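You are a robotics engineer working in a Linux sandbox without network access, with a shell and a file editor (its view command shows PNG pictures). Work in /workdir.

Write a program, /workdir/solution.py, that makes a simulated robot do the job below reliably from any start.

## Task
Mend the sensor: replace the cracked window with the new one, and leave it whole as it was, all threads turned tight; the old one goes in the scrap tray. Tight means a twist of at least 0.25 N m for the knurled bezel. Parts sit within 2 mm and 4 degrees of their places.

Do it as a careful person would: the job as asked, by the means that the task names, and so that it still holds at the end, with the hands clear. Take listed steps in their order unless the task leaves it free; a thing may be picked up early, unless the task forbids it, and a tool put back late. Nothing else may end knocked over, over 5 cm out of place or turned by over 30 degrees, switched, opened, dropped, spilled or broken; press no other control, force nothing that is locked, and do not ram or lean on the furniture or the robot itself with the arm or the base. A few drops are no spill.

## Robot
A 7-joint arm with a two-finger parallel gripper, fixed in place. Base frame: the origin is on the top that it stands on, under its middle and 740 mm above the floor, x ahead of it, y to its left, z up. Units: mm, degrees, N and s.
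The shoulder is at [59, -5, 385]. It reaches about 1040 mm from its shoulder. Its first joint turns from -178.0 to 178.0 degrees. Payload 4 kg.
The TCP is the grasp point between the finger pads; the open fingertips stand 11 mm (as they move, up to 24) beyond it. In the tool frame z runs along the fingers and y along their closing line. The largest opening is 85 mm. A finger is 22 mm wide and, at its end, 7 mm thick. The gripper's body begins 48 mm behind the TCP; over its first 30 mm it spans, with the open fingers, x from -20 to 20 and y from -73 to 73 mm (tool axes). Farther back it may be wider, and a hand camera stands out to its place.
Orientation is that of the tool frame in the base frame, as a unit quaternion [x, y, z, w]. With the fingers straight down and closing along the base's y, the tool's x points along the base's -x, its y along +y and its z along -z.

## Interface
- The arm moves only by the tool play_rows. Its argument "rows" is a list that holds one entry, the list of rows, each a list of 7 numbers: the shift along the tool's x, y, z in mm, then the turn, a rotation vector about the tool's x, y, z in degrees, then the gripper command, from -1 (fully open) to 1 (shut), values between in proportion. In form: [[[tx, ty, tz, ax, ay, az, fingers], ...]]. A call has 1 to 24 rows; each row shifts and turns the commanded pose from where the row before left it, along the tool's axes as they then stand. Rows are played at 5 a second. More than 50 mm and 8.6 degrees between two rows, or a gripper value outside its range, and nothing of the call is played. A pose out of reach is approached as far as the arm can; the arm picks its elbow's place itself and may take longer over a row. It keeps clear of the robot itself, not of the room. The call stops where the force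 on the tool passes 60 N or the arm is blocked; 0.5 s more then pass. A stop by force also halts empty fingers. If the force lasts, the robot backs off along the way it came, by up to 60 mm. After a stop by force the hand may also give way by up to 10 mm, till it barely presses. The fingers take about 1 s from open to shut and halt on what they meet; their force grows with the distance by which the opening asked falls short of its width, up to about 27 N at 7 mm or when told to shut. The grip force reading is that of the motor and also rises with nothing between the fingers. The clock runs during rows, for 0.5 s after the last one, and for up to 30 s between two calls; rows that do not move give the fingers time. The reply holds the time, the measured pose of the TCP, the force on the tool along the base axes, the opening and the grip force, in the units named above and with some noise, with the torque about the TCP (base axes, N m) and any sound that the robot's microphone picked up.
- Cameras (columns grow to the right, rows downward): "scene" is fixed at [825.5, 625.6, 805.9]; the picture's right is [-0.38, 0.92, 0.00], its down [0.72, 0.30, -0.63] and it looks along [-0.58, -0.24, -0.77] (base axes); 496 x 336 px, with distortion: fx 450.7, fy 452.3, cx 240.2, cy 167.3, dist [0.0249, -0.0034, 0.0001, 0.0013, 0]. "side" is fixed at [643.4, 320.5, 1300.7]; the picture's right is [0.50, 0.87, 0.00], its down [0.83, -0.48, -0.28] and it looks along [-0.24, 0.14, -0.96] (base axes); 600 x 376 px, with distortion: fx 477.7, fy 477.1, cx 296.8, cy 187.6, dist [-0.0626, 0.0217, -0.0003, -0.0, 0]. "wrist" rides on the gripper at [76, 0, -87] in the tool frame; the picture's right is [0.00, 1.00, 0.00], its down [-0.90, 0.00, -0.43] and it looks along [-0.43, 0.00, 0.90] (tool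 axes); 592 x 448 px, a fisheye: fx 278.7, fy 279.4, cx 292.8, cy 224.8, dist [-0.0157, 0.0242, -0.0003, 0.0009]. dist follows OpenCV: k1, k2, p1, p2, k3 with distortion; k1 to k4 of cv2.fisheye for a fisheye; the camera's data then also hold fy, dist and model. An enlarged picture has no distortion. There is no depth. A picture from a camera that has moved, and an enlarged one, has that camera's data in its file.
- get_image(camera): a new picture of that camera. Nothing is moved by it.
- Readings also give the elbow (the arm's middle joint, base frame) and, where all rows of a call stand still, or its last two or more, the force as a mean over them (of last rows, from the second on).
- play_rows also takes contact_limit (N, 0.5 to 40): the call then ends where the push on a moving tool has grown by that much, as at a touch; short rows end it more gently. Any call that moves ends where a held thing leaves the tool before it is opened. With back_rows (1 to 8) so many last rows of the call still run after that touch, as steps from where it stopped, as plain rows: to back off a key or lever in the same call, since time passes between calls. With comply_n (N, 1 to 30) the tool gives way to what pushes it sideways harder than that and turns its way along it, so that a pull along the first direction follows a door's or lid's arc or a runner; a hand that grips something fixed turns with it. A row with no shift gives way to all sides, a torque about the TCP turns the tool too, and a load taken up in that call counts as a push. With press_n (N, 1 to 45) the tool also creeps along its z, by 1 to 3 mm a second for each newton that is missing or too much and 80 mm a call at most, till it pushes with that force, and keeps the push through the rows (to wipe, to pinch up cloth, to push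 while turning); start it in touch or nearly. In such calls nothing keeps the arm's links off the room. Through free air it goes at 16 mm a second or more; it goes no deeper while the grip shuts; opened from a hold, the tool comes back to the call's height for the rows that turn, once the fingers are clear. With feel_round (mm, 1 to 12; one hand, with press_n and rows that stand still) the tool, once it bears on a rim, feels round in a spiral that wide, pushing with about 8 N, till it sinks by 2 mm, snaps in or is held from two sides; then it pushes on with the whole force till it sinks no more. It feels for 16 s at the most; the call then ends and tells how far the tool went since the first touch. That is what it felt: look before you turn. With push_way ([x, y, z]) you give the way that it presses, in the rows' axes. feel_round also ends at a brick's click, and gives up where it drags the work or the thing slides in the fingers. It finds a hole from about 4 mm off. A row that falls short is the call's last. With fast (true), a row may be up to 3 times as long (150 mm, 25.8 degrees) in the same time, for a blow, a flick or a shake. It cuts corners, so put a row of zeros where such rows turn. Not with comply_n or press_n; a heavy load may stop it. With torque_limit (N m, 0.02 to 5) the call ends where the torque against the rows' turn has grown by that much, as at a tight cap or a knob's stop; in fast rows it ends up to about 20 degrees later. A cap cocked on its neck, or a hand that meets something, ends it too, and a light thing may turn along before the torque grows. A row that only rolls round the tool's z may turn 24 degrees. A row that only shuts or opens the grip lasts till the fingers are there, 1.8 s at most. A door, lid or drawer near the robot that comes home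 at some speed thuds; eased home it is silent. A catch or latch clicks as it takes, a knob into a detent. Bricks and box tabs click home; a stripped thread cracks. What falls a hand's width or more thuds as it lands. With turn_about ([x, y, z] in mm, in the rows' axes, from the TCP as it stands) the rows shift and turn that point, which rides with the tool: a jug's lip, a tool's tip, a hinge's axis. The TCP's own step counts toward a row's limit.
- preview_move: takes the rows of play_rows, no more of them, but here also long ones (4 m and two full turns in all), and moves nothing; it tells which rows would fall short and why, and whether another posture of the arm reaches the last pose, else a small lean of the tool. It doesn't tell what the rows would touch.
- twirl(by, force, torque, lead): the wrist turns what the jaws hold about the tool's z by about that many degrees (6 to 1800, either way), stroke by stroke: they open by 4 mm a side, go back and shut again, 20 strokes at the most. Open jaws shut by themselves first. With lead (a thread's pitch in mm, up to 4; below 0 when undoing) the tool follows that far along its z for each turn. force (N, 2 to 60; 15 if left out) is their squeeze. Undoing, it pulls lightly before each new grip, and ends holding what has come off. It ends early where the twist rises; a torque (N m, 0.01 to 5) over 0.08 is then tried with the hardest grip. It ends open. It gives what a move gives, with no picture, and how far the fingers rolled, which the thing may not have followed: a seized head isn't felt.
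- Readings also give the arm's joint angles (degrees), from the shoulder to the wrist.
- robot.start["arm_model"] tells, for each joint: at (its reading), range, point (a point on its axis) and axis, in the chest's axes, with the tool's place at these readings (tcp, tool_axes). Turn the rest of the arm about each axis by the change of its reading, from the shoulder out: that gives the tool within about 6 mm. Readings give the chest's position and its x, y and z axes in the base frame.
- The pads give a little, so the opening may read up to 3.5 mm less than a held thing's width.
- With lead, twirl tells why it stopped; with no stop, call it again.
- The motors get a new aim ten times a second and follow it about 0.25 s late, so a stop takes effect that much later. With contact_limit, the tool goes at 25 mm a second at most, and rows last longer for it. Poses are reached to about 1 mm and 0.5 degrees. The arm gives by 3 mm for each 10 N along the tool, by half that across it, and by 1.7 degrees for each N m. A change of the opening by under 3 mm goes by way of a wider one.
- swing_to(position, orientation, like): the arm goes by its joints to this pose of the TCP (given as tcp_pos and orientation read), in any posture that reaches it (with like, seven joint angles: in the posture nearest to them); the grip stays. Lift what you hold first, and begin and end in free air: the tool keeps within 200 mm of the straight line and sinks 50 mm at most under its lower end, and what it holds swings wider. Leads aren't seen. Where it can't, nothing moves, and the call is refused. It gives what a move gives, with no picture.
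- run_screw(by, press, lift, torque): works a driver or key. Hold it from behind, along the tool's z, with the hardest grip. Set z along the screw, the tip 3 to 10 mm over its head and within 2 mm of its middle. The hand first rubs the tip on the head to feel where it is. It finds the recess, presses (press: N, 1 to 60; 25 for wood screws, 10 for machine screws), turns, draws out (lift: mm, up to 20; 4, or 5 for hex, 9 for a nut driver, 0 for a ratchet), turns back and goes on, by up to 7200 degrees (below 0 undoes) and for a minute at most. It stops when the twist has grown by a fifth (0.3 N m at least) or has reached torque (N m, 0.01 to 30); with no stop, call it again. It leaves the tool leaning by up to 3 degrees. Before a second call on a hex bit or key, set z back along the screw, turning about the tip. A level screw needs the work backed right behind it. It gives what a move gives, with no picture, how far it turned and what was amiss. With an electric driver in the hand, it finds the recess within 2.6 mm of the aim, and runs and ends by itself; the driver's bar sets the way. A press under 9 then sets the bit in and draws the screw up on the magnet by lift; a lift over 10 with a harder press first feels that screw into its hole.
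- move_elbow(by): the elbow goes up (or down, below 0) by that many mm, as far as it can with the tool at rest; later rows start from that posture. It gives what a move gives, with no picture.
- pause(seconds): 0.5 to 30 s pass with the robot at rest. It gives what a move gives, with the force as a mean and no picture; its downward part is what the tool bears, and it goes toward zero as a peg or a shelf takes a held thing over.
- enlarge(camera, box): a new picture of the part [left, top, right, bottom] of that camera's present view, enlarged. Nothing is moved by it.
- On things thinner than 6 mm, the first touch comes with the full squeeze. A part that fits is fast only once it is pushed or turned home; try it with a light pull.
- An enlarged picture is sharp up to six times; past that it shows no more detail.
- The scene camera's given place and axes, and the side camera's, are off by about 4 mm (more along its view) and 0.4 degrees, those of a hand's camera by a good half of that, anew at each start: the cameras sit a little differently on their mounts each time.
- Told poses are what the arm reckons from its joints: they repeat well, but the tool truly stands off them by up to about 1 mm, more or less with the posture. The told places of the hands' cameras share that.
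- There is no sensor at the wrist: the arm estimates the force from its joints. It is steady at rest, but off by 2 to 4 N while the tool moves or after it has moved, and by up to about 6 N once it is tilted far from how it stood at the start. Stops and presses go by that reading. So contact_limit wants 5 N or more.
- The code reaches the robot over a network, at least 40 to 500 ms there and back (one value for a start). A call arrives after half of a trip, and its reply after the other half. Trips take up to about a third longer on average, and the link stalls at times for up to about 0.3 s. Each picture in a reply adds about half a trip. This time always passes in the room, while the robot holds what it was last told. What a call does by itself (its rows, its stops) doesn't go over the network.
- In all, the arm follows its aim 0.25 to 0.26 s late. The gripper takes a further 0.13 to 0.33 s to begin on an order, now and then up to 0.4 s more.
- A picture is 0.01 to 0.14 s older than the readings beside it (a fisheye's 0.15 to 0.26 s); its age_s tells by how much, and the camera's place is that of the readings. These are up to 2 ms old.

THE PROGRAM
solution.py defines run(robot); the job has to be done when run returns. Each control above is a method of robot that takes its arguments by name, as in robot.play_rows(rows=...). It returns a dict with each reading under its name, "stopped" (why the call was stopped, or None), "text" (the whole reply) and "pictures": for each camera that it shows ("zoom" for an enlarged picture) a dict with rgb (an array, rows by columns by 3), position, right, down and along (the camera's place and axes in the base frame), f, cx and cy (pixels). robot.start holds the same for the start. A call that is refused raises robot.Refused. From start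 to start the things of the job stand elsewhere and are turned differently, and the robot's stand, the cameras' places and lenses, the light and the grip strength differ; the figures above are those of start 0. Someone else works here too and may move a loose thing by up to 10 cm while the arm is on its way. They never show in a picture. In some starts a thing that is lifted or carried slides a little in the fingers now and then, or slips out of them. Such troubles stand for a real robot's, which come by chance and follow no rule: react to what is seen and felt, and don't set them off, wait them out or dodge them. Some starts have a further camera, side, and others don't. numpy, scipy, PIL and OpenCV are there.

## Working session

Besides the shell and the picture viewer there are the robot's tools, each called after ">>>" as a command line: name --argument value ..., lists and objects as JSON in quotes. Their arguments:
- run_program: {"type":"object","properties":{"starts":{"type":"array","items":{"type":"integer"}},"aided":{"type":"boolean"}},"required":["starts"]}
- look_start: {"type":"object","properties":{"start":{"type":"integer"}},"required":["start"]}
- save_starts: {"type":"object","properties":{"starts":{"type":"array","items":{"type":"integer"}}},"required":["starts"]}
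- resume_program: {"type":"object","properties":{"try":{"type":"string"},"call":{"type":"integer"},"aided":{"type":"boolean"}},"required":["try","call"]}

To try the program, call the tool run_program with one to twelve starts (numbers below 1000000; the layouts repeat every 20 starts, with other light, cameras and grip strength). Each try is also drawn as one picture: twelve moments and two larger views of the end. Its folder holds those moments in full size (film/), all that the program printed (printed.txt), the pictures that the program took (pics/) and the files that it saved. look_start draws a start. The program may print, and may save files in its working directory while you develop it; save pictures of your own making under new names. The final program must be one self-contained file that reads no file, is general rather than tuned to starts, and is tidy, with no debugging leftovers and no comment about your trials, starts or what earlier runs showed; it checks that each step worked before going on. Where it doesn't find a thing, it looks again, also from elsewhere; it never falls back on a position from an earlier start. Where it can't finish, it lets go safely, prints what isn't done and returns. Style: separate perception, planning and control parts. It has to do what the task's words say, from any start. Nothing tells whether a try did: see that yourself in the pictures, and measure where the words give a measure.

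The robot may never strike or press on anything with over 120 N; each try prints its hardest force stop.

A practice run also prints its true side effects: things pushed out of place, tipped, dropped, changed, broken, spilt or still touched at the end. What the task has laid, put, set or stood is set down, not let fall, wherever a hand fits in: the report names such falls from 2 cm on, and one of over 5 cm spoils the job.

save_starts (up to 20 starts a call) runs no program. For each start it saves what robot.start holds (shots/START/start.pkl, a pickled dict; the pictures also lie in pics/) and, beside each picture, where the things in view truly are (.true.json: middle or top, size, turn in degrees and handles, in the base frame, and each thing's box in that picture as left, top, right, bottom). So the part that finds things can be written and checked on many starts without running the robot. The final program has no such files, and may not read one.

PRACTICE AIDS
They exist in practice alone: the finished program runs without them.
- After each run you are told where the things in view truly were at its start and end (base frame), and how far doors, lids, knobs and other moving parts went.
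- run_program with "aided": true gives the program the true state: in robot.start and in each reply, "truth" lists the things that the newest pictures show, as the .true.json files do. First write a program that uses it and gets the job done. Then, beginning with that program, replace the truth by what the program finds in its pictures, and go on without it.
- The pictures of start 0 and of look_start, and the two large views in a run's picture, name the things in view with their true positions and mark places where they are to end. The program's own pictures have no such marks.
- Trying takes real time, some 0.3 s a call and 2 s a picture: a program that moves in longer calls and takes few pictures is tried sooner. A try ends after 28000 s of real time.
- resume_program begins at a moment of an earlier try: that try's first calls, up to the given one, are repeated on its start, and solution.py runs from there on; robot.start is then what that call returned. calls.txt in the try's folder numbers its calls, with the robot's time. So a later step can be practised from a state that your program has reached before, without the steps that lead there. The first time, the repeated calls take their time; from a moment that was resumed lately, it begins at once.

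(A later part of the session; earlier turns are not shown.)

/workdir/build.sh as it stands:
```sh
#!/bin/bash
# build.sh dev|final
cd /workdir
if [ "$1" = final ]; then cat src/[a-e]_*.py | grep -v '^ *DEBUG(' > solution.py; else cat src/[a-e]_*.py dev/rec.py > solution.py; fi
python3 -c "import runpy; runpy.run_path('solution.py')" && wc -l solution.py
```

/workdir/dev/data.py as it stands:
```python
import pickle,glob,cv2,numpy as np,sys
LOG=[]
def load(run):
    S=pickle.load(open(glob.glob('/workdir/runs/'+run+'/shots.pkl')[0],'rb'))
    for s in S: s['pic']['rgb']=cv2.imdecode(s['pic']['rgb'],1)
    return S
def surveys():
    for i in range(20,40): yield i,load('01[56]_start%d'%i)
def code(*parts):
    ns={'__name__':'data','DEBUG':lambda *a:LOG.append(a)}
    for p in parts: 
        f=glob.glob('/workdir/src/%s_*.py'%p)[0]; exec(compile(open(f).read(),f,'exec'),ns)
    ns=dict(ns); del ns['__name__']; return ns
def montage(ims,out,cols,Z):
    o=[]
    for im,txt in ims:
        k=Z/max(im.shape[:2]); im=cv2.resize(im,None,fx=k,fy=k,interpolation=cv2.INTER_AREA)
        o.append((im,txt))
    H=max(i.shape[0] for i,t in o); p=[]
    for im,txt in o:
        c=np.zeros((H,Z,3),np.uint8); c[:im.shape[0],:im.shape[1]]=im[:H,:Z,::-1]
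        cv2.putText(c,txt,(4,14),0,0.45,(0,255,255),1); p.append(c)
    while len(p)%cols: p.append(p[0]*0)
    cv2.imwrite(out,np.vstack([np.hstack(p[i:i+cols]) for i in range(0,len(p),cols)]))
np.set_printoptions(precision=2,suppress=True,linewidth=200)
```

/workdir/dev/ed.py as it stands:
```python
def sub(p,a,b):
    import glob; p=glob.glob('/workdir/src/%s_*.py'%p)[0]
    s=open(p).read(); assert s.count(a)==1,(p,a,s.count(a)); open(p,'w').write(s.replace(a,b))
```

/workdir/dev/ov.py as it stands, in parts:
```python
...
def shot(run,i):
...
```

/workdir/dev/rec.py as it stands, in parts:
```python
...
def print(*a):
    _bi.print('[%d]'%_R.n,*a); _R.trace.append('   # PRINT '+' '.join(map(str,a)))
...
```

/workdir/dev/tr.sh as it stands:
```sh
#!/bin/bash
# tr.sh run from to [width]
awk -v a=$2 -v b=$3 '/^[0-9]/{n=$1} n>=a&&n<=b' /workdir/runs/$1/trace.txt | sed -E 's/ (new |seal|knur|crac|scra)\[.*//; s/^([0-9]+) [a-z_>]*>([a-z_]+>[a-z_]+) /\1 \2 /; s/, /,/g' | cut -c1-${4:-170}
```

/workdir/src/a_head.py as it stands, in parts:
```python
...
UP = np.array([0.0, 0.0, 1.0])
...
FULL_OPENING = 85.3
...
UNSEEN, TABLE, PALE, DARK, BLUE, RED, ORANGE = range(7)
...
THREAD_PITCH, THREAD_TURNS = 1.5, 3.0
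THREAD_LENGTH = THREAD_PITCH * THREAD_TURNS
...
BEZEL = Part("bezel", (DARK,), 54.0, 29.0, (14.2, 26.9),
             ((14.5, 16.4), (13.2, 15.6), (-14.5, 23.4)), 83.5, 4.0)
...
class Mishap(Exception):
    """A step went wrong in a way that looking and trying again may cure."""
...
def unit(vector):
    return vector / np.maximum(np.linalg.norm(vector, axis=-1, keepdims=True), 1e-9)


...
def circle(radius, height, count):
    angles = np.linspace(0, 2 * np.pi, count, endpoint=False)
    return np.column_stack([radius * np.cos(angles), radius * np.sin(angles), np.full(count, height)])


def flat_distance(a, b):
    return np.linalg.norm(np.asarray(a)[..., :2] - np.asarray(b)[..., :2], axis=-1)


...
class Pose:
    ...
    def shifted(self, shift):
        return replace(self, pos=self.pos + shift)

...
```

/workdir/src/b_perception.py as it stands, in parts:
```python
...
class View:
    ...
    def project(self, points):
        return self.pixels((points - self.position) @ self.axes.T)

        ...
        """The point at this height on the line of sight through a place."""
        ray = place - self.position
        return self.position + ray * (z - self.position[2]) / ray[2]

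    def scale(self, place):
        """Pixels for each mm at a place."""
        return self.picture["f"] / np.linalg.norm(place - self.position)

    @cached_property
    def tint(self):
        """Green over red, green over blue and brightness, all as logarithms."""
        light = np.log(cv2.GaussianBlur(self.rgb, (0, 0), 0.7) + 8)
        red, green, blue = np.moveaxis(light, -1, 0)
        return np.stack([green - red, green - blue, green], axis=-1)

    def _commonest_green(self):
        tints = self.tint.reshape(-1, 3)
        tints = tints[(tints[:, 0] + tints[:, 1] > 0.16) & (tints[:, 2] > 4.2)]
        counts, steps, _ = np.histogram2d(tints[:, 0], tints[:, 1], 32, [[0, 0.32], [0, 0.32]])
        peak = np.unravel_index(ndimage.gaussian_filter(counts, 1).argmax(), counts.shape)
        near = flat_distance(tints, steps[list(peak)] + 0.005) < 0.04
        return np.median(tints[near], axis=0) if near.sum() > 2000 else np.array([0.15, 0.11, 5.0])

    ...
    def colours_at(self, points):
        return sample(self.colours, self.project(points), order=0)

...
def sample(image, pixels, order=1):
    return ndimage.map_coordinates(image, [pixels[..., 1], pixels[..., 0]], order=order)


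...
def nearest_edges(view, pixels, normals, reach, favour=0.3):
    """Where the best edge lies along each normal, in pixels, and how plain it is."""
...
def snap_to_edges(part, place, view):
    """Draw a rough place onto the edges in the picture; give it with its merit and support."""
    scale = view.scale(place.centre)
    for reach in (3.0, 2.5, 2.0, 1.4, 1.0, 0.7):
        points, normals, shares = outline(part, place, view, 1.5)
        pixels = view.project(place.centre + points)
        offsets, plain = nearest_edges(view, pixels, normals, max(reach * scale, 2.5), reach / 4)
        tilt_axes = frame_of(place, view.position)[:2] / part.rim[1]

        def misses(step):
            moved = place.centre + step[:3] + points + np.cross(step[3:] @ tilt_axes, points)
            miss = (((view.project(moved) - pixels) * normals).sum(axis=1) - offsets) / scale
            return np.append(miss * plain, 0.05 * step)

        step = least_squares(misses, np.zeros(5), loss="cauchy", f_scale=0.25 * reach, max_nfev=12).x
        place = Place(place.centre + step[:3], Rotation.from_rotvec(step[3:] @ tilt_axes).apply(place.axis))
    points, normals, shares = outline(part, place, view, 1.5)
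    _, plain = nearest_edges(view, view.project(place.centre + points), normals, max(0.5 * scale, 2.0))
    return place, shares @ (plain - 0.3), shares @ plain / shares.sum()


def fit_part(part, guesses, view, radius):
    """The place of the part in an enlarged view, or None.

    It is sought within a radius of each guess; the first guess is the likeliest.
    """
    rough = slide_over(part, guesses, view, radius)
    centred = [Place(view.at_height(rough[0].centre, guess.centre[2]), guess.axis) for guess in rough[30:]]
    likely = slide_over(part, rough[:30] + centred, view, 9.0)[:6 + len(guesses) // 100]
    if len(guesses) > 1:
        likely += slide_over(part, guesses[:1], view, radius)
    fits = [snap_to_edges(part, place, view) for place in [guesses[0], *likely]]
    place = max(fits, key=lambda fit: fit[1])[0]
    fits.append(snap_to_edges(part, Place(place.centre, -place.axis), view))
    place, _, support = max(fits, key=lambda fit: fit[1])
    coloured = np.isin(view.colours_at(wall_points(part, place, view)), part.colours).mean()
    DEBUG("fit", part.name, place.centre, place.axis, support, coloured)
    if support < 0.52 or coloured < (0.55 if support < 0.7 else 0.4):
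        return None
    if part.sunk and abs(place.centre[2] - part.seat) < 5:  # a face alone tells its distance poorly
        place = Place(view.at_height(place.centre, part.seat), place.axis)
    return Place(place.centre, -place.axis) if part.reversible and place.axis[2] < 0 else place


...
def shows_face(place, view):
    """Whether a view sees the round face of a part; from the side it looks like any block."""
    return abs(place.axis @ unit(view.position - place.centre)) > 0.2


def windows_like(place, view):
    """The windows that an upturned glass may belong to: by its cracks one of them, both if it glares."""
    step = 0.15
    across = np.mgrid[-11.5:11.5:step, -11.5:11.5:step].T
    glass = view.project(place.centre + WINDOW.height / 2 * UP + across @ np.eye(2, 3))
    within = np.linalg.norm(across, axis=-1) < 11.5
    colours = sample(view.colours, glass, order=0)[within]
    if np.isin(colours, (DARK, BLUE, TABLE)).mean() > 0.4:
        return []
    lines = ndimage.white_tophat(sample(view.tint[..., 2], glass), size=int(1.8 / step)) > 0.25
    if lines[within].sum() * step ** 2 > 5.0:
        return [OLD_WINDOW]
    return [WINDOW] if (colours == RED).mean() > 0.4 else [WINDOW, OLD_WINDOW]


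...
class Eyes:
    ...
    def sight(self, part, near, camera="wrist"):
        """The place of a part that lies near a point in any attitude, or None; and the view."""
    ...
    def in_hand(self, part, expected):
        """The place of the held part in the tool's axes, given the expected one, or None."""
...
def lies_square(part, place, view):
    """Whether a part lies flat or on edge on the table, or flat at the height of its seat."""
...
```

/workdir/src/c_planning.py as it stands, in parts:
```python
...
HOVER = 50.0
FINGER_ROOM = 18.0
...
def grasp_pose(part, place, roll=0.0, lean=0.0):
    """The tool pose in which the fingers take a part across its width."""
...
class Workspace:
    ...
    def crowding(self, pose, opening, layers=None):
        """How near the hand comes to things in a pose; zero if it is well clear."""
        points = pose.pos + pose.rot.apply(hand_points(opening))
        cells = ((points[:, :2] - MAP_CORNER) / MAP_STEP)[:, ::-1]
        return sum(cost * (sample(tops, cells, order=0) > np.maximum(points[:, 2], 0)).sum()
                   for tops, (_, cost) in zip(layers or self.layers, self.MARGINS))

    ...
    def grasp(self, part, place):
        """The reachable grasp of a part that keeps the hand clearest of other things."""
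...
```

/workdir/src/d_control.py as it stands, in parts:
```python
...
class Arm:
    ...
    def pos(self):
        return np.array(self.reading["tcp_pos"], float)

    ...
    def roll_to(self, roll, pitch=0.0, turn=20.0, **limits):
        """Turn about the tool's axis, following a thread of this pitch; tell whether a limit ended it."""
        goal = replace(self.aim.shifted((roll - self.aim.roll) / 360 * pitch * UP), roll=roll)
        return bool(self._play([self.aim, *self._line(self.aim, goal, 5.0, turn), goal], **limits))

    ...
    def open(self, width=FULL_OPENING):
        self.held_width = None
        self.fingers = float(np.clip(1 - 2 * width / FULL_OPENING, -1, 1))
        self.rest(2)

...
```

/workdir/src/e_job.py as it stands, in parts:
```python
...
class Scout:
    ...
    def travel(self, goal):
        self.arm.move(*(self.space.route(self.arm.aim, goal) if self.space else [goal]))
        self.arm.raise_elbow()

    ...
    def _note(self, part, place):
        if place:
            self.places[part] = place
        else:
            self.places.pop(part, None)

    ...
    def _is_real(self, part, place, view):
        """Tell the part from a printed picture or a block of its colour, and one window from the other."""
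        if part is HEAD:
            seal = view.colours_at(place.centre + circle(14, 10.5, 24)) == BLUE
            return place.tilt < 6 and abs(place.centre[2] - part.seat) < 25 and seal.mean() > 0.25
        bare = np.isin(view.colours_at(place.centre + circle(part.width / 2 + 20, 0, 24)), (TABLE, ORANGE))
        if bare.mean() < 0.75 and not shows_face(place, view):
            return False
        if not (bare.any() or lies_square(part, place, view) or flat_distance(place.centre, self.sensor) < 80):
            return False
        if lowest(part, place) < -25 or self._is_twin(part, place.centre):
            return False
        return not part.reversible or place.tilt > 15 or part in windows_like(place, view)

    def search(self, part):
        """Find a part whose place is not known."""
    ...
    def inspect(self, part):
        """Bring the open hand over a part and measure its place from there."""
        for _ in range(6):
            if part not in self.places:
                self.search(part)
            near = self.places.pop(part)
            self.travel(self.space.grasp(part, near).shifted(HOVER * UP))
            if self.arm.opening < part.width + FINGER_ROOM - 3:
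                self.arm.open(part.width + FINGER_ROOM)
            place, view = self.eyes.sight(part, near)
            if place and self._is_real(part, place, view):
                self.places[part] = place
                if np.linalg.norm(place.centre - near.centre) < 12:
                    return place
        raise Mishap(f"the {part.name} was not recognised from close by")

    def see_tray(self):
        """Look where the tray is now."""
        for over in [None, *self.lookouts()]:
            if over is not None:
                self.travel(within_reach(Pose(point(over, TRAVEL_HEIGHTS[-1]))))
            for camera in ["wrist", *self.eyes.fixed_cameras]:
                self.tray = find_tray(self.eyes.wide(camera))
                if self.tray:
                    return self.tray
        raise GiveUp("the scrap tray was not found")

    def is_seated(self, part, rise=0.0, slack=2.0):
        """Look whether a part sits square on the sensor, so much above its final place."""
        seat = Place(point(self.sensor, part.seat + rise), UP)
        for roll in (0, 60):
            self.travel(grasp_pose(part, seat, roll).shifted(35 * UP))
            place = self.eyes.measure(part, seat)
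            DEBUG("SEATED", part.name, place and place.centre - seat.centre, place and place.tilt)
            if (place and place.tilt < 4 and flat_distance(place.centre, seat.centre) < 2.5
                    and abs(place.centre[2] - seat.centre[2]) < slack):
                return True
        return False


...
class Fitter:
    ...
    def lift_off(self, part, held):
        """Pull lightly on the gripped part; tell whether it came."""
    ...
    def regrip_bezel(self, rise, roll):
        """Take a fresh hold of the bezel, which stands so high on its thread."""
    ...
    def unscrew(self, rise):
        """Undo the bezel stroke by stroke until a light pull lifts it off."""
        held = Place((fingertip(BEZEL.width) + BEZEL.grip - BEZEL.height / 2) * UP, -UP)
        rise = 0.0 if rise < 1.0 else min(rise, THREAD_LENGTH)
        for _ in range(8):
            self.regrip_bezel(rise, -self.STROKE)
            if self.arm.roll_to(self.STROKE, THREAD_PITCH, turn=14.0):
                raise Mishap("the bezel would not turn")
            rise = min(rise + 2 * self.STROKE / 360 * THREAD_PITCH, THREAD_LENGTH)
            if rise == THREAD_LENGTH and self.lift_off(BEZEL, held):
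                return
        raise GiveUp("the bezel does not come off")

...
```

```bash
cd /workdir; ls runs | tail -32 | paste -sd' '; python3 dev/dig.py 035 | cut -c1-300; dev/tr.sh 035_start71 60 66 130; grep -E '^(62|63|64|65|66|70|75) ' runs/035_start71/trace.txt | grep -oE '^[0-9]+|knur\[[^ ]* [^ ]* [^ ]*' | paste -sd' '; grep -h -B1 -A0 'held thing left' runs/0{17,22,23,28,29,35}_*/trace.txt | grep 'held thing' | sed -E 's/ F\[.*stopped in/ /; s/: the held.*one.\]//; s/ scra\[.*//' | cut -c1-220
```

```text
023_start50 023_start51 023_start52 024_start47 025_start23 026_start46 027_start47 028_start2 028_start46 028_start54 028_start55 028_start56 028_start57 028_start58 028_start59 029_start60 029_start61 029_start62 029_start63 029_start64 029_start65 029_start66 029_start67 029_start68 029_start69 029_start70 029_start71 035_start247 035_start256 035_start260 035_start65 035_start71
65 grip 41 F5 j2 80 cal 0.2 dn b-0.1 s-0.5 c-0.7 n-1.9 in n-0.0 s+3.0 s-0.3 b+0.2 run -100/0.0 tw 157 156 155 0.5 | 3/p4:sensor 0.07 0.17 4/p5:sensor 0.12 0.69 6/p7:sensor 0.22 0.19
71 grip 26 F5 j2 74 cal 0.1 dn in run tw | 36/p16:bezel 0.59 0.92 71/p18:bezel 0.23 0.78 71/p18:bezel 0.25 0.78 74/p20:bezel 0.35 0.67 74/p20:bezel 0.33 0.75 77/p22:bezel 0.35 0.56 77/p22:bezel 0.32 0.44 79/p24:bezel 0.31 0.81
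247 grip 28 F4 j2 73 cal 0.1 dn b-0.1 s+0.1 c-0.3 in run tw | 3/p4:sensor 0.59 1.00 10/p6:new 0.15 1.00 10/p6:new 0.41 0.94 13/p8:new 0.34 1.00 13/p8:new 0.33 0.75 16/p10:new 0.19 1.00 16/p10:new 0.38 0.86 23/p14:sensor 0.89 0.56
256 grip 36 F6 j2 79 cal 0.4 dn b-0.2 s-1.1 c+0.1 in n-0.2 s-0.6 b-0.5 run -110/0.0 tw -103 -103 -104 0.34 | 97/p24:cracked 0.81 0.56
260 grip 31 F6 j2 76 cal 0.3 dn b+2.6 s-0.3 c-0.7 in n+0.5 s-0.5 b-0.4 run -111/0.0 tw -60 -62 -62 0.43 | 3/p4:sensor 0.19 0.78 4/p5:sensor 0.11 0.72
60 shut_on>rest t129.4 [550.2,139.6,96.9] F[-2.0,3.3,0.5] T-0.18 w53.1/25.9 j[51,69,68,94,-69,68,-91] 
61 unscrew>roll_to t134.7 [550.2,139.5,98.0] F[1.3,0.8,-0.4] T-0.1 w53.1/26.3 j[3,51,-20,92,25,39,121] 
62 lift_off>feel t136.2 [551.0,139.2,107.7] F[0.2,-0.3,-1.2] T-0.11 w53.1/26.4 j[3,50,-20,92,25,41,121] 
63 travel>move t139.7 [501.3,122.5,140.0] F[0.6,0.4,-1.3] T-0.14 w0.0/18.5 j[8,41,-9,103,10,36,89] ['stopped in row 14: the held t
   # PRINT Trying again,as a part slipped out of the fingers.
64 let_go>move t140.9 [501.7,121.6,189.8] F[-0.1,1.2,0.7] T-0.22 w0.0/18.4 j[7,36,-11,101,9,43,90] ['heard: thud']
65 travel>move t146.4 [533.9,133.7,288.2] F[0.4,0.9,-0.1] T-0.02 w0.0/18.8 j[29,31,21,88,-12,62,-14] ['heard: thud']
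66 travel>move t150.5 [551.0,139.4,339.1] F[3.0,0.4,0.1] T-0.16 w0.0/18.8 j[38,33,38,79,-21,74,-72] 
62 knur[551, 139, 98]/56/0 63 knur[161, 152, 29]/-35/99 64 knur[-255, 162, -618]/6/92 65 knur[-1543, 218, -713]/177/90 66 knur[-1899, 238, -713]/177/90 70 75 knur[-1909, 239, -713]/177/90
166 assemble>insert>travel>move t293.7 [380.6, 91.3, 139.7]  row 9 new [551, 140, 80]/-20/0 seal[551, 140, 88]/1/0 knur[387, 49, 15]/-87/0 crac[788, 64, 12]/-9/0
64 take_off>park>set_down>travel>move t127.2 [481.0, 164.8, 139.2]  row 17 new [450, 244, 8]/112/0 seal[551, 190, 88]/0/0 knur[191, 302, 27]/151/90 crac[550, 190, 80]/0/0
192 assemble>put_on>insert>travel>move t341.3 [409.0, 139.6, 139.9]  row 11 new [550, 190, 80]/158/0 seal[550, 190, 88]/29/0 knur[445, 39, 15]/127/180 crac[806, 140, 12]/34/0
260 assemble>put_on>insert>travel>move t468.5 [576.1, 61.9, 130.4]  row 8 new [550, 190, 80]/158/0 seal[550, 190, 88]/29/0 knur[579, 74, 15]/59/0 crac[806, 140, 12]/34/0
82 take_off>park>set_down>feel t165.9 [402.8, 315.9, 65.9]  row 1 new [274, 655, 8]/-69/0 seal[401, 314, 6]/35/0 knur[188, 294, 15]/-40/0 crac[254, 453, 80]/45/0
501 take_off>pick_up>grip>shut_on>rest t1145.7 [495.2, 137.7, 76.3]  row 3 new [400, 181, 8]/-38/0 seal[550, 140, 88]/0/0 knur[389, 85, 15]/-88/0 crac[550, 140, 80]/0/0
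64 take_off>park>set_down>travel>move t149.7 [441.7, 186.8, 140.1]  row 7 new [260, 246, 8]/-12/0 seal[450, 190, 88]/0/0 knur[450, 190, 88]/57/0 crac[450, 190, 80]/0/0
63 take_off>park>set_down>travel>move t139.7 [501.3, 122.5, 140.0]  row 14 new [400, 181, 8]/-38/0 seal[551, 140, 88]/-1/0 knur[161, 152, 29]/-35/99 crac[550, 140, 80]/0/0
```

```bash
cd /workdir; dev/tr.sh 035_start247 0 345 150 | grep -E 'close PIC|#' | sed -E 's/^[0-9]+ [a-z_]+>close PIC /p/; s/ +# //' | paste -sd' ' | sed 's/ p\([0-9]\)/\np\1/g' | cut -c1-190 | head -64
```

```text
p4 wrist fit sensor [448.84 193.66  74.41] [-0.06 -0.05  1.  ] 0.59 1.0 DONE find the sensor |
p6 wrist fit new window [89.62 40.86 11.24] [ 0.96  0.27 -0.08] 0.15 1.0 fit new window [128.3    2.34  33.21] [ 0.79 -0.05 -0.61] 0.41 0.94
p8 wrist fit new window [-351.1   337.28   -2.11] [0.08 0.99 0.11] 0.34 1.0 fit new window [-240.11  313.14   52.85] [-0.32 -0.06  0.95] 0.33 0.75
p10 wrist fit new window [180.42  64.34 111.66] [-0.9  -0.04  0.44] 0.19 1.0 fit new window [124.48  71.7   43.77] [ 0.67  0.4  -0.63] 0.38 0.86
p12 scene fit new window [258.77 252.51   2.75] [-0.01 -0.01  1.  ] 0.78 0.81 DONE find the new window |
p14 wrist fit sensor [449.86 191.63  76.52] [ 0.03 -0.02  1.  ] 0.89 0.56
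p15 wrist fit sensor [449.59 191.42  76.62] [ 0.03 -0.01  1.  ] 0.88 0.89
p16 wrist fit sensor [448.39 187.93  76.74] [-0.03 -0.    1.  ] 0.87 0.69
p17 wrist fit sensor [446.12 190.79  76.79] [0.01 0.03 1.  ] 0.87 0.86 CAL [448.05 190.04  83.5 ] [ 0.6  -2.01 -6.78] 0.09
p18 wrist fit sensor [448.07 190.05  83.56] [-0.03 -0.    1.  ] 0.87 0.89 DONE measure the sensor |
p19 wrist fit bezel [448.   189.82  82.7 ] [-0.   -0.03  1.  ] 0.75 0.94 PRINT Trying again,as a part slipped out of the fingers.
p21 wrist fit bezel [529.92 383.97  -7.39] [-0.01  0.    1.  ] 0.28 0.81 fit bezel [520.77 335.28  83.77] [0.14 0.7  0.7 ] 0.34 0.89
p23 wrist fit bezel [480.5  188.27  10.13] [ 1.    0.01 -0.02] 0.49 0.75 fit bezel [448.31 189.61  85.49] [-0.03 -0.01  1.  ] 0.76 0.92
p27 wrist fit bezel [447.71 190.01  87.75] [-0.02 -0.01  1.  ] 0.71 0.92 fit bezel [447.7  190.01  87.75] [-0.02 -0.01  1.  ] 0.71 0.92
p28 wrist fit bezel [289.46 123.7   54.39] [-0.02 -0.01  1.  ] 0.79 0.83 DOWN bezel [-1.95 -0.94  9.8 ] [-0.02  0.   -1.  ] True -0.11
p29 wrist fit bezel [290.32 123.3   14.32] [-0.02 -0.01  1.  ] 0.75 0.72 DONE take off the bezel |
p30 wrist fit seal ring [447.47 190.66  88.78] [ 0.01 -0.05  1.  ] 0.74 1.0
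p31 wrist fit seal ring [337.91  28.23  50.23] [ 0. -0.  1.] 0.89 1.0 DOWN seal ring [-1.27 -0.55 15.07] [ 0.  0. -1.] True 0.13
p32 wrist fit seal ring [339.67  28.42   6.81] [-0.   -0.01  1.  ] 0.86 0.89 DONE take off the seal ring |
p33 wrist fit cracked window [452.48 236.18  17.17] [-0.    1.    0.01] 0.99 0.67
p35 wrist fit cracked window [439.4  204.58  20.59] [-0.07  0.15 -0.99] 0.34 1.0 fit cracked window [453.48 178.67 132.14] [-0.15 -0.19 -0.97] 0.53 1.0
p40 wrist fit cracked window [463.79 194.7  118.79] [0.22 0.08 0.97] 0.62 1.0 fit cracked window [463.8  194.79 118.86] [0.22 0.06 0.97] 0.62 1.0
p41 wrist fit cracked window [465.6  198.7  116.71] [-0.32 -0.08 -0.94] 0.46 1.0 fit cracked window [451.93 192.07  90.13] [-0.26 -0.2  -0.94] 0.47 1.0
p43 wrist fit cracked window [437.69 208.85 -13.58] [-0.    0.04 -1.  ] 0.48 1.0 fit cracked window [453.4  178.37 133.21] [0.19 0.14 0.97] 0.56 1.0
p48 wrist fit cracked window [463.61 194.74 119.18] [0.22 0.05 0.97] 0.64 1.0 fit cracked window [463.42 194.97 119.12] [0.24 0.02 0.97] 0.64 1.0
p49 wrist fit cracked window [439.86 235.1  -72.68] [ 0.   -1.   -0.04] 0.72 1.0 fit cracked window [465.03 198.66 107.96] [-0.1  -0.01 -0.99] 0.4 0.92
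p51 wrist fit cracked window [437.27 208.89 -14.1 ] [-0.02  0.03 -1.  ] 0.48 1.0 fit cracked window [452.73 178.9  130.77] [-0.27 -0.05  0.96] 0.48 1.0
p53 wrist fit cracked window [-323.88  328.6    18.37] [-0.03 -0.1   0.99] 0.28 0.69 fit cracked window [-75.27 292.5  144.04] [ 0.34  0.06 -0.94] 0.36 0.64
p55 wrist fit cracked window [118.33  41.43  41.22] [ 0.9   0.35 -0.24] 0.13 1.0 fit cracked window [183.29  62.8  131.16] [ 0.7  -0.03 -0.72] 0.22 0.92
p57 scene fit cracked window [512.05 218.63 -14.49] [ 0.17  0.19 -0.97] 0.46 1.0 fit cracked window [450.41 196.4   75.39] [ 0.04  0.01 -1.  ] 0.68 1.0
p59 wrist fit cracked window [451.04 205.66  86.59] [ 0.03 -0.36  0.93] 0.38 0.83 fit cracked window [453.43 205.08 106.34] [0.01 0.48 0.88] 0.68 1.0 PRINT Trying again,as the cracked window
p65 wrist fit cracked window [449.55 208.66 111.81] [ 0.07 -0.37 -0.93] 0.66 1.0 fit cracked window [449.62 208.03 112.  ] [-0.08  0.46  0.88] 0.68 1.0 PRINT Trying again,as the fingers did 
p71 wrist fit cracked window [444.56 211.41  22.53] [ 0.94  0.35 -0.  ] 0.4 1.0 fit cracked window [451.2  177.67 114.35] [-0.07  0.15 -0.99] 0.7 1.0
p72 wrist fit cracked window [459.88 193.79 107.27] [ 0.07 -0.18  0.98] 0.45 1.0 fit cracked window [463.12 194.59 114.38] [-0.22 -0.07 -0.97] 0.58 1.0
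p73 wrist fit cracked window [402.69 234.92 -74.21] [ 0.   -1.   -0.02] 0.66 1.0 fit cracked window [465.33 198.68 116.09] [-0.33 -0.07 -0.94] 0.51 1.0
p75 wrist fit cracked window [431.25 195.6   21.89] [-0.93 -0.37 -0.02] 0.29 1.0 fit cracked window [453.25 178.57 132.52] [-0.16 -0.17 -0.97] 0.57 1.0
p80 wrist fit cracked window [463.5  194.7  118.76] [0.21 0.08 0.97] 0.63 1.0 fit cracked window [463.49 194.86 118.81] [-0.22 -0.05 -0.97] 0.63 1.0
p81 wrist fit cracked window [465.14 198.84 115.86] [0.33 0.08 0.94] 0.53 1.0 fit cracked window [464.77 197.47 115.8 ] [0.36 0.28 0.89] 0.58 1.0 PRINT Trying again,as the fingers did not ge
p87 wrist fit cracked window [456.13 231.99   5.96] [-0.01  1.   -0.03] 0.64 1.0 fit cracked window [464.02 201.96 109.41] [-0.08 -0.09 -0.99] 0.45 0.92
p89 wrist fit cracked window [430.24 196.16  15.58] [0.92 0.39 0.02] 0.28 1.0 fit cracked window [447.57 189.13  81.69] [ 0.05 -0.07 -1.  ] 0.56 1.0
p94 wrist fit cracked window [417.84 228.08  16.91] [-0.01  1.   -0.02] 0.97 0.39 fit cracked window [461.69 197.81 108.3 ] [-0.3  -0.07 -0.95] 0.57 1.0
p95 wrist fit cracked window [394.09 233.28 -14.92] [ 0.01 -1.    0.03] 0.67 0.86 fit cracked window [451.66 192.06  89.33] [0.27 0.23 0.94] 0.46 1.0
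p97 wrist fit cracked window [445.9  201.44  51.49] [-0.89 -0.46  0.01] 0.27 0.97 fit cracked window [435.85 210.06 -16.82] [-0.14  0.16 -0.98] 0.62 1.0
p99 wrist fit cracked window [-355.74  337.8     2.01] [-0.08 -0.99 -0.11] 0.47 1.0 fit cracked window [-312.89  323.25   19.28] [ 0.33  0.04 -0.94] 0.4 0.67
p101 wrist fit cracked window [138.83  56.01  68.45] [-0.89 -0.31  0.33] 0.15 1.0 fit cracked window [93.37 55.15 12.15] [-0.67 -0.4   0.62] 0.46 0.94
p103 scene fit cracked window [511.15 218.17 -13.24] [-0.17 -0.16  0.97] 0.47 1.0 fit cracked window [451.05 196.56  74.46] [ 0.04  0.   -1.  ] 0.67 1.0
p105 wrist fit cracked window [447.24 190.09  79.28] [-0.01 -0.03 -1.  ] 0.54 1.0
p109 wrist fit cracked window [708.08 176.18  54.56] [ 0.03 -0.01  1.  ] 0.72 0.78 DOWN cracked window [ 0.1  -0.26 22.74] [ 0.03  0.02 -1.  ] True -0.28
p110 wrist fit cracked window [708.3  176.37  12.44] [-0.    0.03 -1.  ] 0.76 0.78 DONE put the cracked window in the tray |
p112 wrist fit new window [253.27 181.8   11.32] [ 0.9  -0.43  0.  ] 0.5 0.53 fit new window [258.26 245.52   9.31] [-0.01 -0.03 -1.  ] 0.39 0.78
p114 wrist fit new window [80.67 37.31  6.39] [-0.23  0.97  0.04] 0.21 1.0 fit new window [122.92  -0.83  32.16] [ 0.76 -0.08 -0.64] 0.38 1.0
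p116 wrist fit new window [-329.75  336.41   14.95] [-0.08 -0.99 -0.11] 0.48 1.0 fit new window [-90.01 293.45 136.45] [-0.33 -0.07  0.94] 0.38 0.75
p118 wrist fit new window [127.18  48.01  53.7 ] [-0.91 -0.32  0.27] 0.15 1.0 fit new window [92.98 65.49 18.67] [-0.63 -0.45  0.63] 0.47 0.81
p120 scene fit new window [258.52 252.39   3.32] [-0.01 -0.02  1.  ] 0.79 0.78
p122 wrist fit new window [259.02 245.98  10.75] [0.02 0.03 1.  ] 0.33 0.78 fit new window [259.01 245.96  10.72] [0.02 0.03 1.  ] 0.34 0.78
p124 wrist fit new window [79.69 37.14  5.68] [-0.21  0.97  0.11] 0.17 1.0 fit new window [106.83  76.3   38.8 ] [-0.79 -0.29  0.54] 0.19 0.64
p126 wrist fit new window [110.32  44.56  33.84] [-0.39  0.92  0.  ] 0.23 1.0 fit new window [282.49  94.59 205.22] [ 0.6  -0.05 -0.8 ] 0.34 0.81
```

```bash
cd /workdir/dev; python3 ov.py 4 300 035_247:33w 035_247:112w 035_247:122w 035_71:16w; dev=1; cd ..; dev/tr.sh 035_start71 150 184 150 | grep -E 'close PIC|#' | tail -4;  dev/tr.sh 035_start260 60 80 150 | grep -E -B3 'DOWN bezel'
```

```text
178 sight>close PIC 92 wrist
   # fit bezel [496.17 383.77  -2.16] [-0.16  0.02  0.99] 0.55 0.64
   # fit bezel [495.8  379.8    0.68] [-0.18  0.02  0.98] 0.5 0.64
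   # PRINT Trying again,as the hand cannot get at the bezel.
   # fit bezel [179.26 288.31  40.42] [-0. -0.  1.] 0.77 1.0
71 set_down>feel t139.1 [180.1,291.3,45.4] F[-0.1,0.3,-0.9] T-0.1 w52.8/28.9 j[68,47,0,131,-20,1,20] 
72 set_down>feel t140.8 [180.0,291.1,41.3] F[0.0,0.3,0.4] T-0.13 w52.8/29.1 j[67,48,0,131,-20,0,20] ["stopped in row 5: the force on the tool changed 
   # DOWN bezel [-3.16  0.45 23.9 ] [-0.01 -0.   -1.  ] True 2.63
```

View /workdir/dev/t.png

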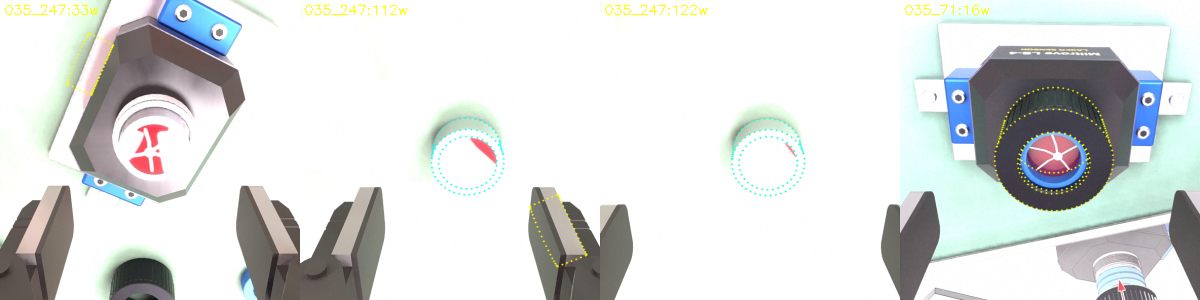

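```bash
cd /workdir/dev; python3 - <<'E'
from ed import sub
sub('b','''    @cached_property
    def slopes(self):''','''    @cached_property
    def glare(self):
        """1 where the picture is burnt out, so that no edge can show; else 0."""
        return cv2.erode(np.uint8(cv2.blur(self.rgb.min(axis=-1), (3, 3)) > 245), np.ones((5, 5), np.uint8))

    @cached_property
    def slopes(self):''')
sub('b','''    _, plain = nearest_edges(view, view.project(place.centre + points), normals, max(0.5 * scale, 2.0))
    return''','''    pixels = view.project(place.centre + points)
    _, plain = nearest_edges(view, pixels, normals, max(0.5 * scale, 2.0))
    shares = shares * (1 - 0.4 * sample(view.glare, pixels, order=0))
    return''')
sub('b','''    fits = [snap_to_edges(part, place, view) for place in [guesses[0], *likely]]
    place = max''','''    fits = [snap_to_edges(part, place, view) for place in [guesses[0], *likely]]
    fits = [fit for fit in fits if shows_face(fit[0], view) or bare_share(part, fit[0], view) > 0.75]
    if not fits:
        return None
    place = max''')
sub('b','''def windows_like(place, view):''','''def bare_share(part, place, view):
    """How much of what surrounds a part in a view is bare table or tray."""
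    return np.isin(view.colours_at(place.centre + circle(part.width / 2 + 20, 0, 24)), (TABLE, ORANGE)).mean()


def windows_like(place, view):''')
sub('e','''"""Tell the part from a printed picture or a block of its colour, and one window from the other."""''','''"""Tell the part from a printed picture of it, and one window from the other."""''')
sub('e','''        bare = np.isin(view.colours_at(place.centre + circle(part.width / 2 + 20, 0, 24)), (TABLE, ORANGE))
        if bare.mean() < 0.75 and not shows_face(place, view):
            return False
        if not (bare.any() or lies_square(part, place, view) or flat_distance(place.centre, self.sensor) < 80):
            return False
''','''        at_sensor = flat_distance(place.centre, self.sensor) < 80
        if not (at_sensor or bare_share(part, place, view) or lies_square(part, place, view)):
            return False
''')
sub('e','''            near = self.places.pop(part)
            self.travel(self.space.grasp(part, near).shifted(HOVER * UP))
            if self.arm.opening < part.width + FINGER_ROOM - 3:
                self.arm.open(part.width + FINGER_ROOM)
            place, view = self.eyes.sight(part, near)
            if place and self._is_real(part, place, view):
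                self.places[part] = place
                if np.linalg.norm(place.centre - near.centre) < 12:
                    return place
        raise Mishap(f"the {part.name} was not recognised from close by")
''','''            near = self.places.pop(part)
            place = self._look_closely(part, near)
            self._note(part, place)
            if place and np.linalg.norm(place.centre - near.centre) < 12:
                return place
        raise Mishap(f"the {part.name} was not recognised from close by")

    def _look_closely(self, part, near):
        """The place of a part that should be near a point, or None; where light glares, try other sides."""
        hover = self.space.grasp(part, near).shifted(HOVER * UP)
        sides = [replace(hover, roll=roll) for roll in (0, 75, 150, -75, -150) if abs(roll - hover.roll) > 40]
        for pose in [hover] + [side for side in sides if not self.space.crowding(side, FULL_OPENING)]:
            self.travel(pose)
            if self.arm.opening < part.width + FINGER_ROOM - 3:
                self.arm.open(part.width + FINGER_ROOM)
            place, view = self.eyes.sight(part, near)
            place = place if place and self._is_real(part, place, view) else None
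            if view is None or place and lies_square(part, place, view) or not glares(part, near, view):
                break
        return place
''')
sub('b','''def windows_like(place, view):''','''def glares(part, place, view):
    """Whether the picture is burnt out over much of a part's place."""
    face = np.vstack([circle(share * part.width / 2, part.height / 2, 16) for share in (0.3, 0.6, 0.9)])
    return sample(view.glare, view.project(place.centre + face), order=0).mean() > 0.2


def windows_like(place, view):''')
sub('e','''        for _ in range(8):
            self.regrip_bezel(rise, -self.STROKE)
            if self.arm.roll_to(self.STROKE, THREAD_PITCH, turn=14.0):
                raise Mishap("the bezel would not turn")
            rise = min(rise + 2 * self.STROKE / 360 * THREAD_PITCH, THREAD_LENGTH)
            if rise == THREAD_LENGTH and self.lift_off(BEZEL, held):
                return
''','''        for _ in range(12):
            undone = rise == THREAD_LENGTH
            self.regrip_bezel(rise, -self.STROKE)
            if self.arm.roll_to(0.0 if undone else self.STROKE, THREAD_PITCH, turn=14.0):
                raise Mishap("the bezel would not turn")
            if undone and self.lift_off(BEZEL, held):
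                return
            rise = min(rise + 2 * self.STROKE / 360 * THREAD_PITCH, THREAD_LENGTH)
''')
sub('e','''        for roll in (0, 60):
            self.travel(grasp_pose(part, seat, roll)''','''        for roll in (0, 75, -75, 150):
            self.travel(grasp_pose(part, seat, roll)''')
E
python3 - <<'E'
from ov import *
# in-hand views: how face-on are they, and how much glare
import os
for run in sorted(os.path.basename(d) for r in ('028','035') for d in glob.glob('/workdir/runs/%s_start*'%r)):
    o=[]
    for l in open('/workdir/runs/%s/trace.txt'%run):
        if 'in_hand>close PIC' in l:
            i=int(l.split(' PIC ')[1].split()[0]); v,f,s=shot(run,i); part,p=f[0]
            o.append('%s%.2f%s'%(part.name[0],abs(p.axis@unit(v.position-p.centre)),'G' if glares(part,p,v) else ''))
    print(run,*o)
E
```

```text
028_start2 b0.78 s0.83 c0.85 n0.84 s0.83 b0.79
028_start46 b0.78 s0.83 c0.84 n0.81 s0.82 b0.78
028_start54 b0.77 s0.82 c0.84 n0.83 s0.81 b0.78
028_start55 s0.81 c0.84 n0.84 s0.81 b0.62 b0.62 b0.93 b0.78
028_start56 b0.77 s0.77 c0.83 n0.82 s0.81 b0.78 b0.34 b0.93 b0.77
028_start57 b0.77 s1.00 c0.85 n0.96 n0.84 s0.82 b0.78
028_start58 b0.78 s0.81 c0.84 n0.84 s0.82 b0.78
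028_start59 b0.78 s0.82 c0.84 n0.84 s0.72 s0.83 b0.79
035_start247 b0.79 s0.82G c0.85G
035_start256 b0.80 s0.83 c0.84 n0.85 s0.83 b0.79
035_start260 b0.82 s0.82 c0.85G n0.82G s0.82 b0.78
035_start65 b0.77 s0.81 c0.80 n0.99 n0.83 s0.81 s0.82 b0.77
035_start71
```

```bash
cd /workdir/dev; python3 - <<'E'
from ed import sub
sub('b','''def fit_part(part, guesses, view, radius):
    """The place of the part in an enlarged view, or None.

    It is sought within a radius of each guess; the first guess is the likeliest.
    """''','''def fit_part(part, guesses, view, radius, held=False):
    """The place of the part in an enlarged view, or None.

    It is sought within a radius of each guess; the first guess is the likeliest.
    Unless it is held, it has to show its face or stand apart from other things.
    """''')
sub('b','''    fits = [fit for fit in fits if shows_face(fit[0], view) or bare_share(part, fit[0], view) > 0.75]''',
'''    fits = [fit for fit in fits if held or shows_face(fit[0], view) or bare_share(part, fit[0], view) > 0.75]''')
sub('b','''fit_part(part, guesses, view, 20.0)''','''fit_part(part, guesses, view, 20.0, held=True)''')
sub('e','''        self.held = self.eyes.in_hand(self.part, self.held) or self.held
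''','''        seen = self.eyes.in_hand(self.part, self.held)
        self.held = seen or self.held
''')
sub('e','''self.arm.pos[2] > landing + 7:''','''self.arm.pos[2] > landing + (7 if seen else 20):''')
E
cd ..; ./build.sh dev
```

```text
1492 solution.py
```

>>> run_program --starts '[247,71]' --aided true

```text
start 247: the program ran to its end; ended at 621 s after 305 calls; force stops 0; side effects: none; picture: runs/036_start247/film.png
truly, at the start (base frame, mm): new window middle [260.0, 246.0, 8.0], turned -12.0 degrees; seal ring middle [450.0, 190.0, 88.0], turned 0.0 degrees; knurled bezel middle [450.0, 190.0, 83.0], turned 0.0 degrees; cracked window middle [450.0, 190.0, 80.0], turned 0.0 degrees; scrap tray inside top [712.0, 175.0, 4.0], turned 19.0 degrees; service leaflet middle [408.0, 439.0, 133.0], turned -12.0 degrees; scrap tray middle [712.0, 175.0, 14.0], turned 19.0 degrees
truly, at the end (base frame, mm): new window middle [451.0, 190.0, 80.0], turned -26.0 degrees; seal ring middle [450.0, 190.0, 88.0], turned 27.0 degrees; knurled bezel middle [450.0, 190.0, 83.0], turned 167.0 degrees; cracked window middle [720.0, 188.0, 12.0], turned -11.0 degrees; scrap tray inside top [712.0, 175.0, 4.0], turned 19.0 degrees; scrap tray middle [712.0, 175.0, 14.0], turned 19.0 degrees; wipe carton middle [920.0, 350.0, 30.0], turned -8.0 degrees; bezel carton middle [820.0, 520.0, 30.0], turned 3.0 degrees; service leaflet middle [408.0, 439.0, 133.0], turned -12.0 degrees
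[300] The bezel bears a twist of 0.34 N m.
[305] The window is replaced, the bezel is tight and the old window lies in the tray.

start 71: the program ran to its end; ended at 742 s after 422 calls; force stops 0; side effects: none; picture: runs/036_start71/film.png
truly, at the start (base frame, mm): new window middle [400.0, 181.0, 8.0], turned -38.0 degrees; seal ring middle [550.0, 140.0, 88.0], turned 0.0 degrees; knurled bezel middle [550.0, 140.0, 83.0], turned 0.0 degrees; cracked window middle [550.0, 140.0, 80.0], turned 0.0 degrees; scrap tray inside top [788.0, 65.0, 4.0], turned -19.0 degrees; scrap tray middle [788.0, 65.0, 14.0], turned -19.0 degrees
truly, at the end (base frame, mm): new window middle [550.0, 140.0, 80.0], turned 55.0 degrees; seal ring middle [550.0, 140.0, 88.0], turned 5.0 degrees; knurled bezel middle [550.0, 140.0, 83.0], turned 174.0 degrees; cracked window middle [797.0, 65.0, 12.0], turned -8.0 degrees; scrap tray inside top [788.0, 65.0, 4.0], turned -19.0 degrees; scrap tray middle [788.0, 65.0, 14.0], turned -19.0 degrees; wipe carton middle [1020.0, 300.0, 30.0], turned -8.0 degrees; service leaflet middle [605.0, 383.0, 133.0], turned 16.0 degrees
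[416] The bezel bears a twist of 0.45 N m.
[422] The window is replaced, the bezel is tight and the old window lies in the tray.
```

```bash
cd /workdir; python3 dev/dig.py 036 | cut -c1-420; cd dev; cat > t15.py <<'E'
import glob,re,numpy as np
for d in sorted(glob.glob('/workdir/runs/0[23][5689]_start*')):
    if d.split('/')[-1][:3] in ('025','026'): continue
    rest=[];moved=[];strokes=[];zero=[];g=0;out=[]
    for l in open(d+'/trace.txt'):
        m=re.search(r' T(\S+) w(\S+)/(\S+)',l)
        if m:
            T=float(m[1]); g=max(g,float(m[3]))
            if 'twist_borne>roll_to' in l: moved.append(T)
            elif 'twist_borne>twists' in l: (rest if float(m[2])<60 else zero).append(T)
            elif ' tighten>roll_to' in l: strokes.append(T)
        if '# TWIST' in l:
            z=np.mean(zero); out.append('[p90 %s rest %.2f moved %.2f/%.2f str %.2f]'%(l.split()[-1],np.mean(rest)-z,np.median(moved)-z,np.percentile(moved,75)-z,np.median(strokes)-z)); rest=[];moved=[];strokes=[];zero=[]
    if out: print(d.split('start')[-1],int(g),*out)
E
python3 t15.py
```

```text
71 grip 27 F7 j2 80 cal 0.2 dn b-0.0 s-0.4 c-2.4 in n-0.5 s-0.9 b-0.3 run -124/0.0 tw 175 175 175 0.28 174 174 174 0.25 174 174 174 0.45 | 98/p22:cracked 0.44 0.97 102/p23:cracked 0.51 0.94 102/p23:cracked 0.56 0.97
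247 grip 28 F5 j2 75 cal 0.1 dn b-0.2 s-0.4 c-1.3 in n+0.3 s-0.7 b-0.2 run -118/0.0 tw 168 168 168 0.34 | 3/p4:sensor 0.51 1.00 4/p5:sensor 0.14 0.86 13/p9:new 0.14 0.92 13/p9:new 0.20 0.75 16/p11:new 0.23 0.69 16/p11:new 0.33 0.69 19/p13:new 0.00 1.00 19/p13:new 0.00 1.00
2 22 [p90 0.33 rest 0.15 moved 0.37/0.58 str 0.44]
46 41 [p90 0.42 rest 0.00 moved 0.31/0.49 str 0.11]
54 32 [p90 0.43 rest 0.15 moved 0.31/0.59 str 0.16]
55 43 [p90 0.52 rest 0.32 moved 0.77/0.88 str 0.99]
56 37 [p90 0.47 rest 0.24 moved 0.62/0.69 str 0.46]
57 40 [p90 0.53 rest 0.15 moved 0.45/0.56 str 0.39]
58 44 [p90 0.55 rest 0.25 moved 0.65/0.91 str 0.51]
59 31 [p90 0.29 rest 0.10 moved 0.42/0.53 str 0.51]
60 34 [p90 0.32 rest -0.06 moved 0.21/0.30 str 0.05]
61 31 [p90 0.39 rest 0.19 moved 0.49/0.55 str 0.45]
62 29 [p90 0.31 rest 0.07 moved 0.26/0.40 str 0.55]
63 36 [p90 0.48 rest 0.12 moved 0.39/0.75 str 0.60]
64 38 [p90 0.56 rest 0.26 moved 0.65/0.93 str 0.45]
65 41 [p90 0.49 rest 0.14 moved 0.68/0.74 str 0.41]
66 25 [p90 0.23 rest 0.03 moved 0.28/0.33 str 0.07] [p90 0.29 rest 0.05 moved 0.37/0.40 str 0.08]
67 38 [p90 0.42 rest 0.12 moved 0.48/0.61 str 0.67]
68 28 [p90 0.26 rest -0.08 moved 0.12/0.21 str 0.19] [p90 0.33 rest -0.11 moved 0.11/0.26 str 0.04]
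69 24 [p90 0.36 rest 0.11 moved 0.38/0.52 str 0.44]
70 42 [p90 0.4 rest 0.11 moved 0.47/0.74 str 0.80]
256 36 [p90 0.34 rest 0.10 moved 0.44/0.57 str 0.54]
260 31 [p90 0.43 rest 0.17 moved 0.45/0.69 str 0.37]
65 41 [p90 0.5 rest 0.18 moved 0.73/0.96 str 0.89]
247 28 [p90 0.34 rest 0.16 moved 0.42/0.51 str 0.26]
71 27 [p90 0.28 rest 0.11 moved 0.34/0.43 str 0.19] [p90 0.25 rest 0.03 moved 0.24/0.48 str 0.05] [p90 0.45 rest 0.30 moved 0.48/0.52 str 0.14]
```

```bash
cd /workdir/dev; python3 - <<'E'
from ed import sub
sub('d','''        """So many readings, at rest, of the torque about the upright."""
        return np.array([self.robot.pause(seconds=0.5)["torque"][2] for _ in range(count)])
''','''        """So many readings, at rest and from now on, of the torque about the upright."""
        readings = [self.reading] + [self.robot.pause(seconds=0.5) for _ in range(count - 1)]
        return np.array([reading["torque"][2] for reading in readings])
''')
E
cd ..; ./build.sh dev
```

```text
1493 solution.py
```

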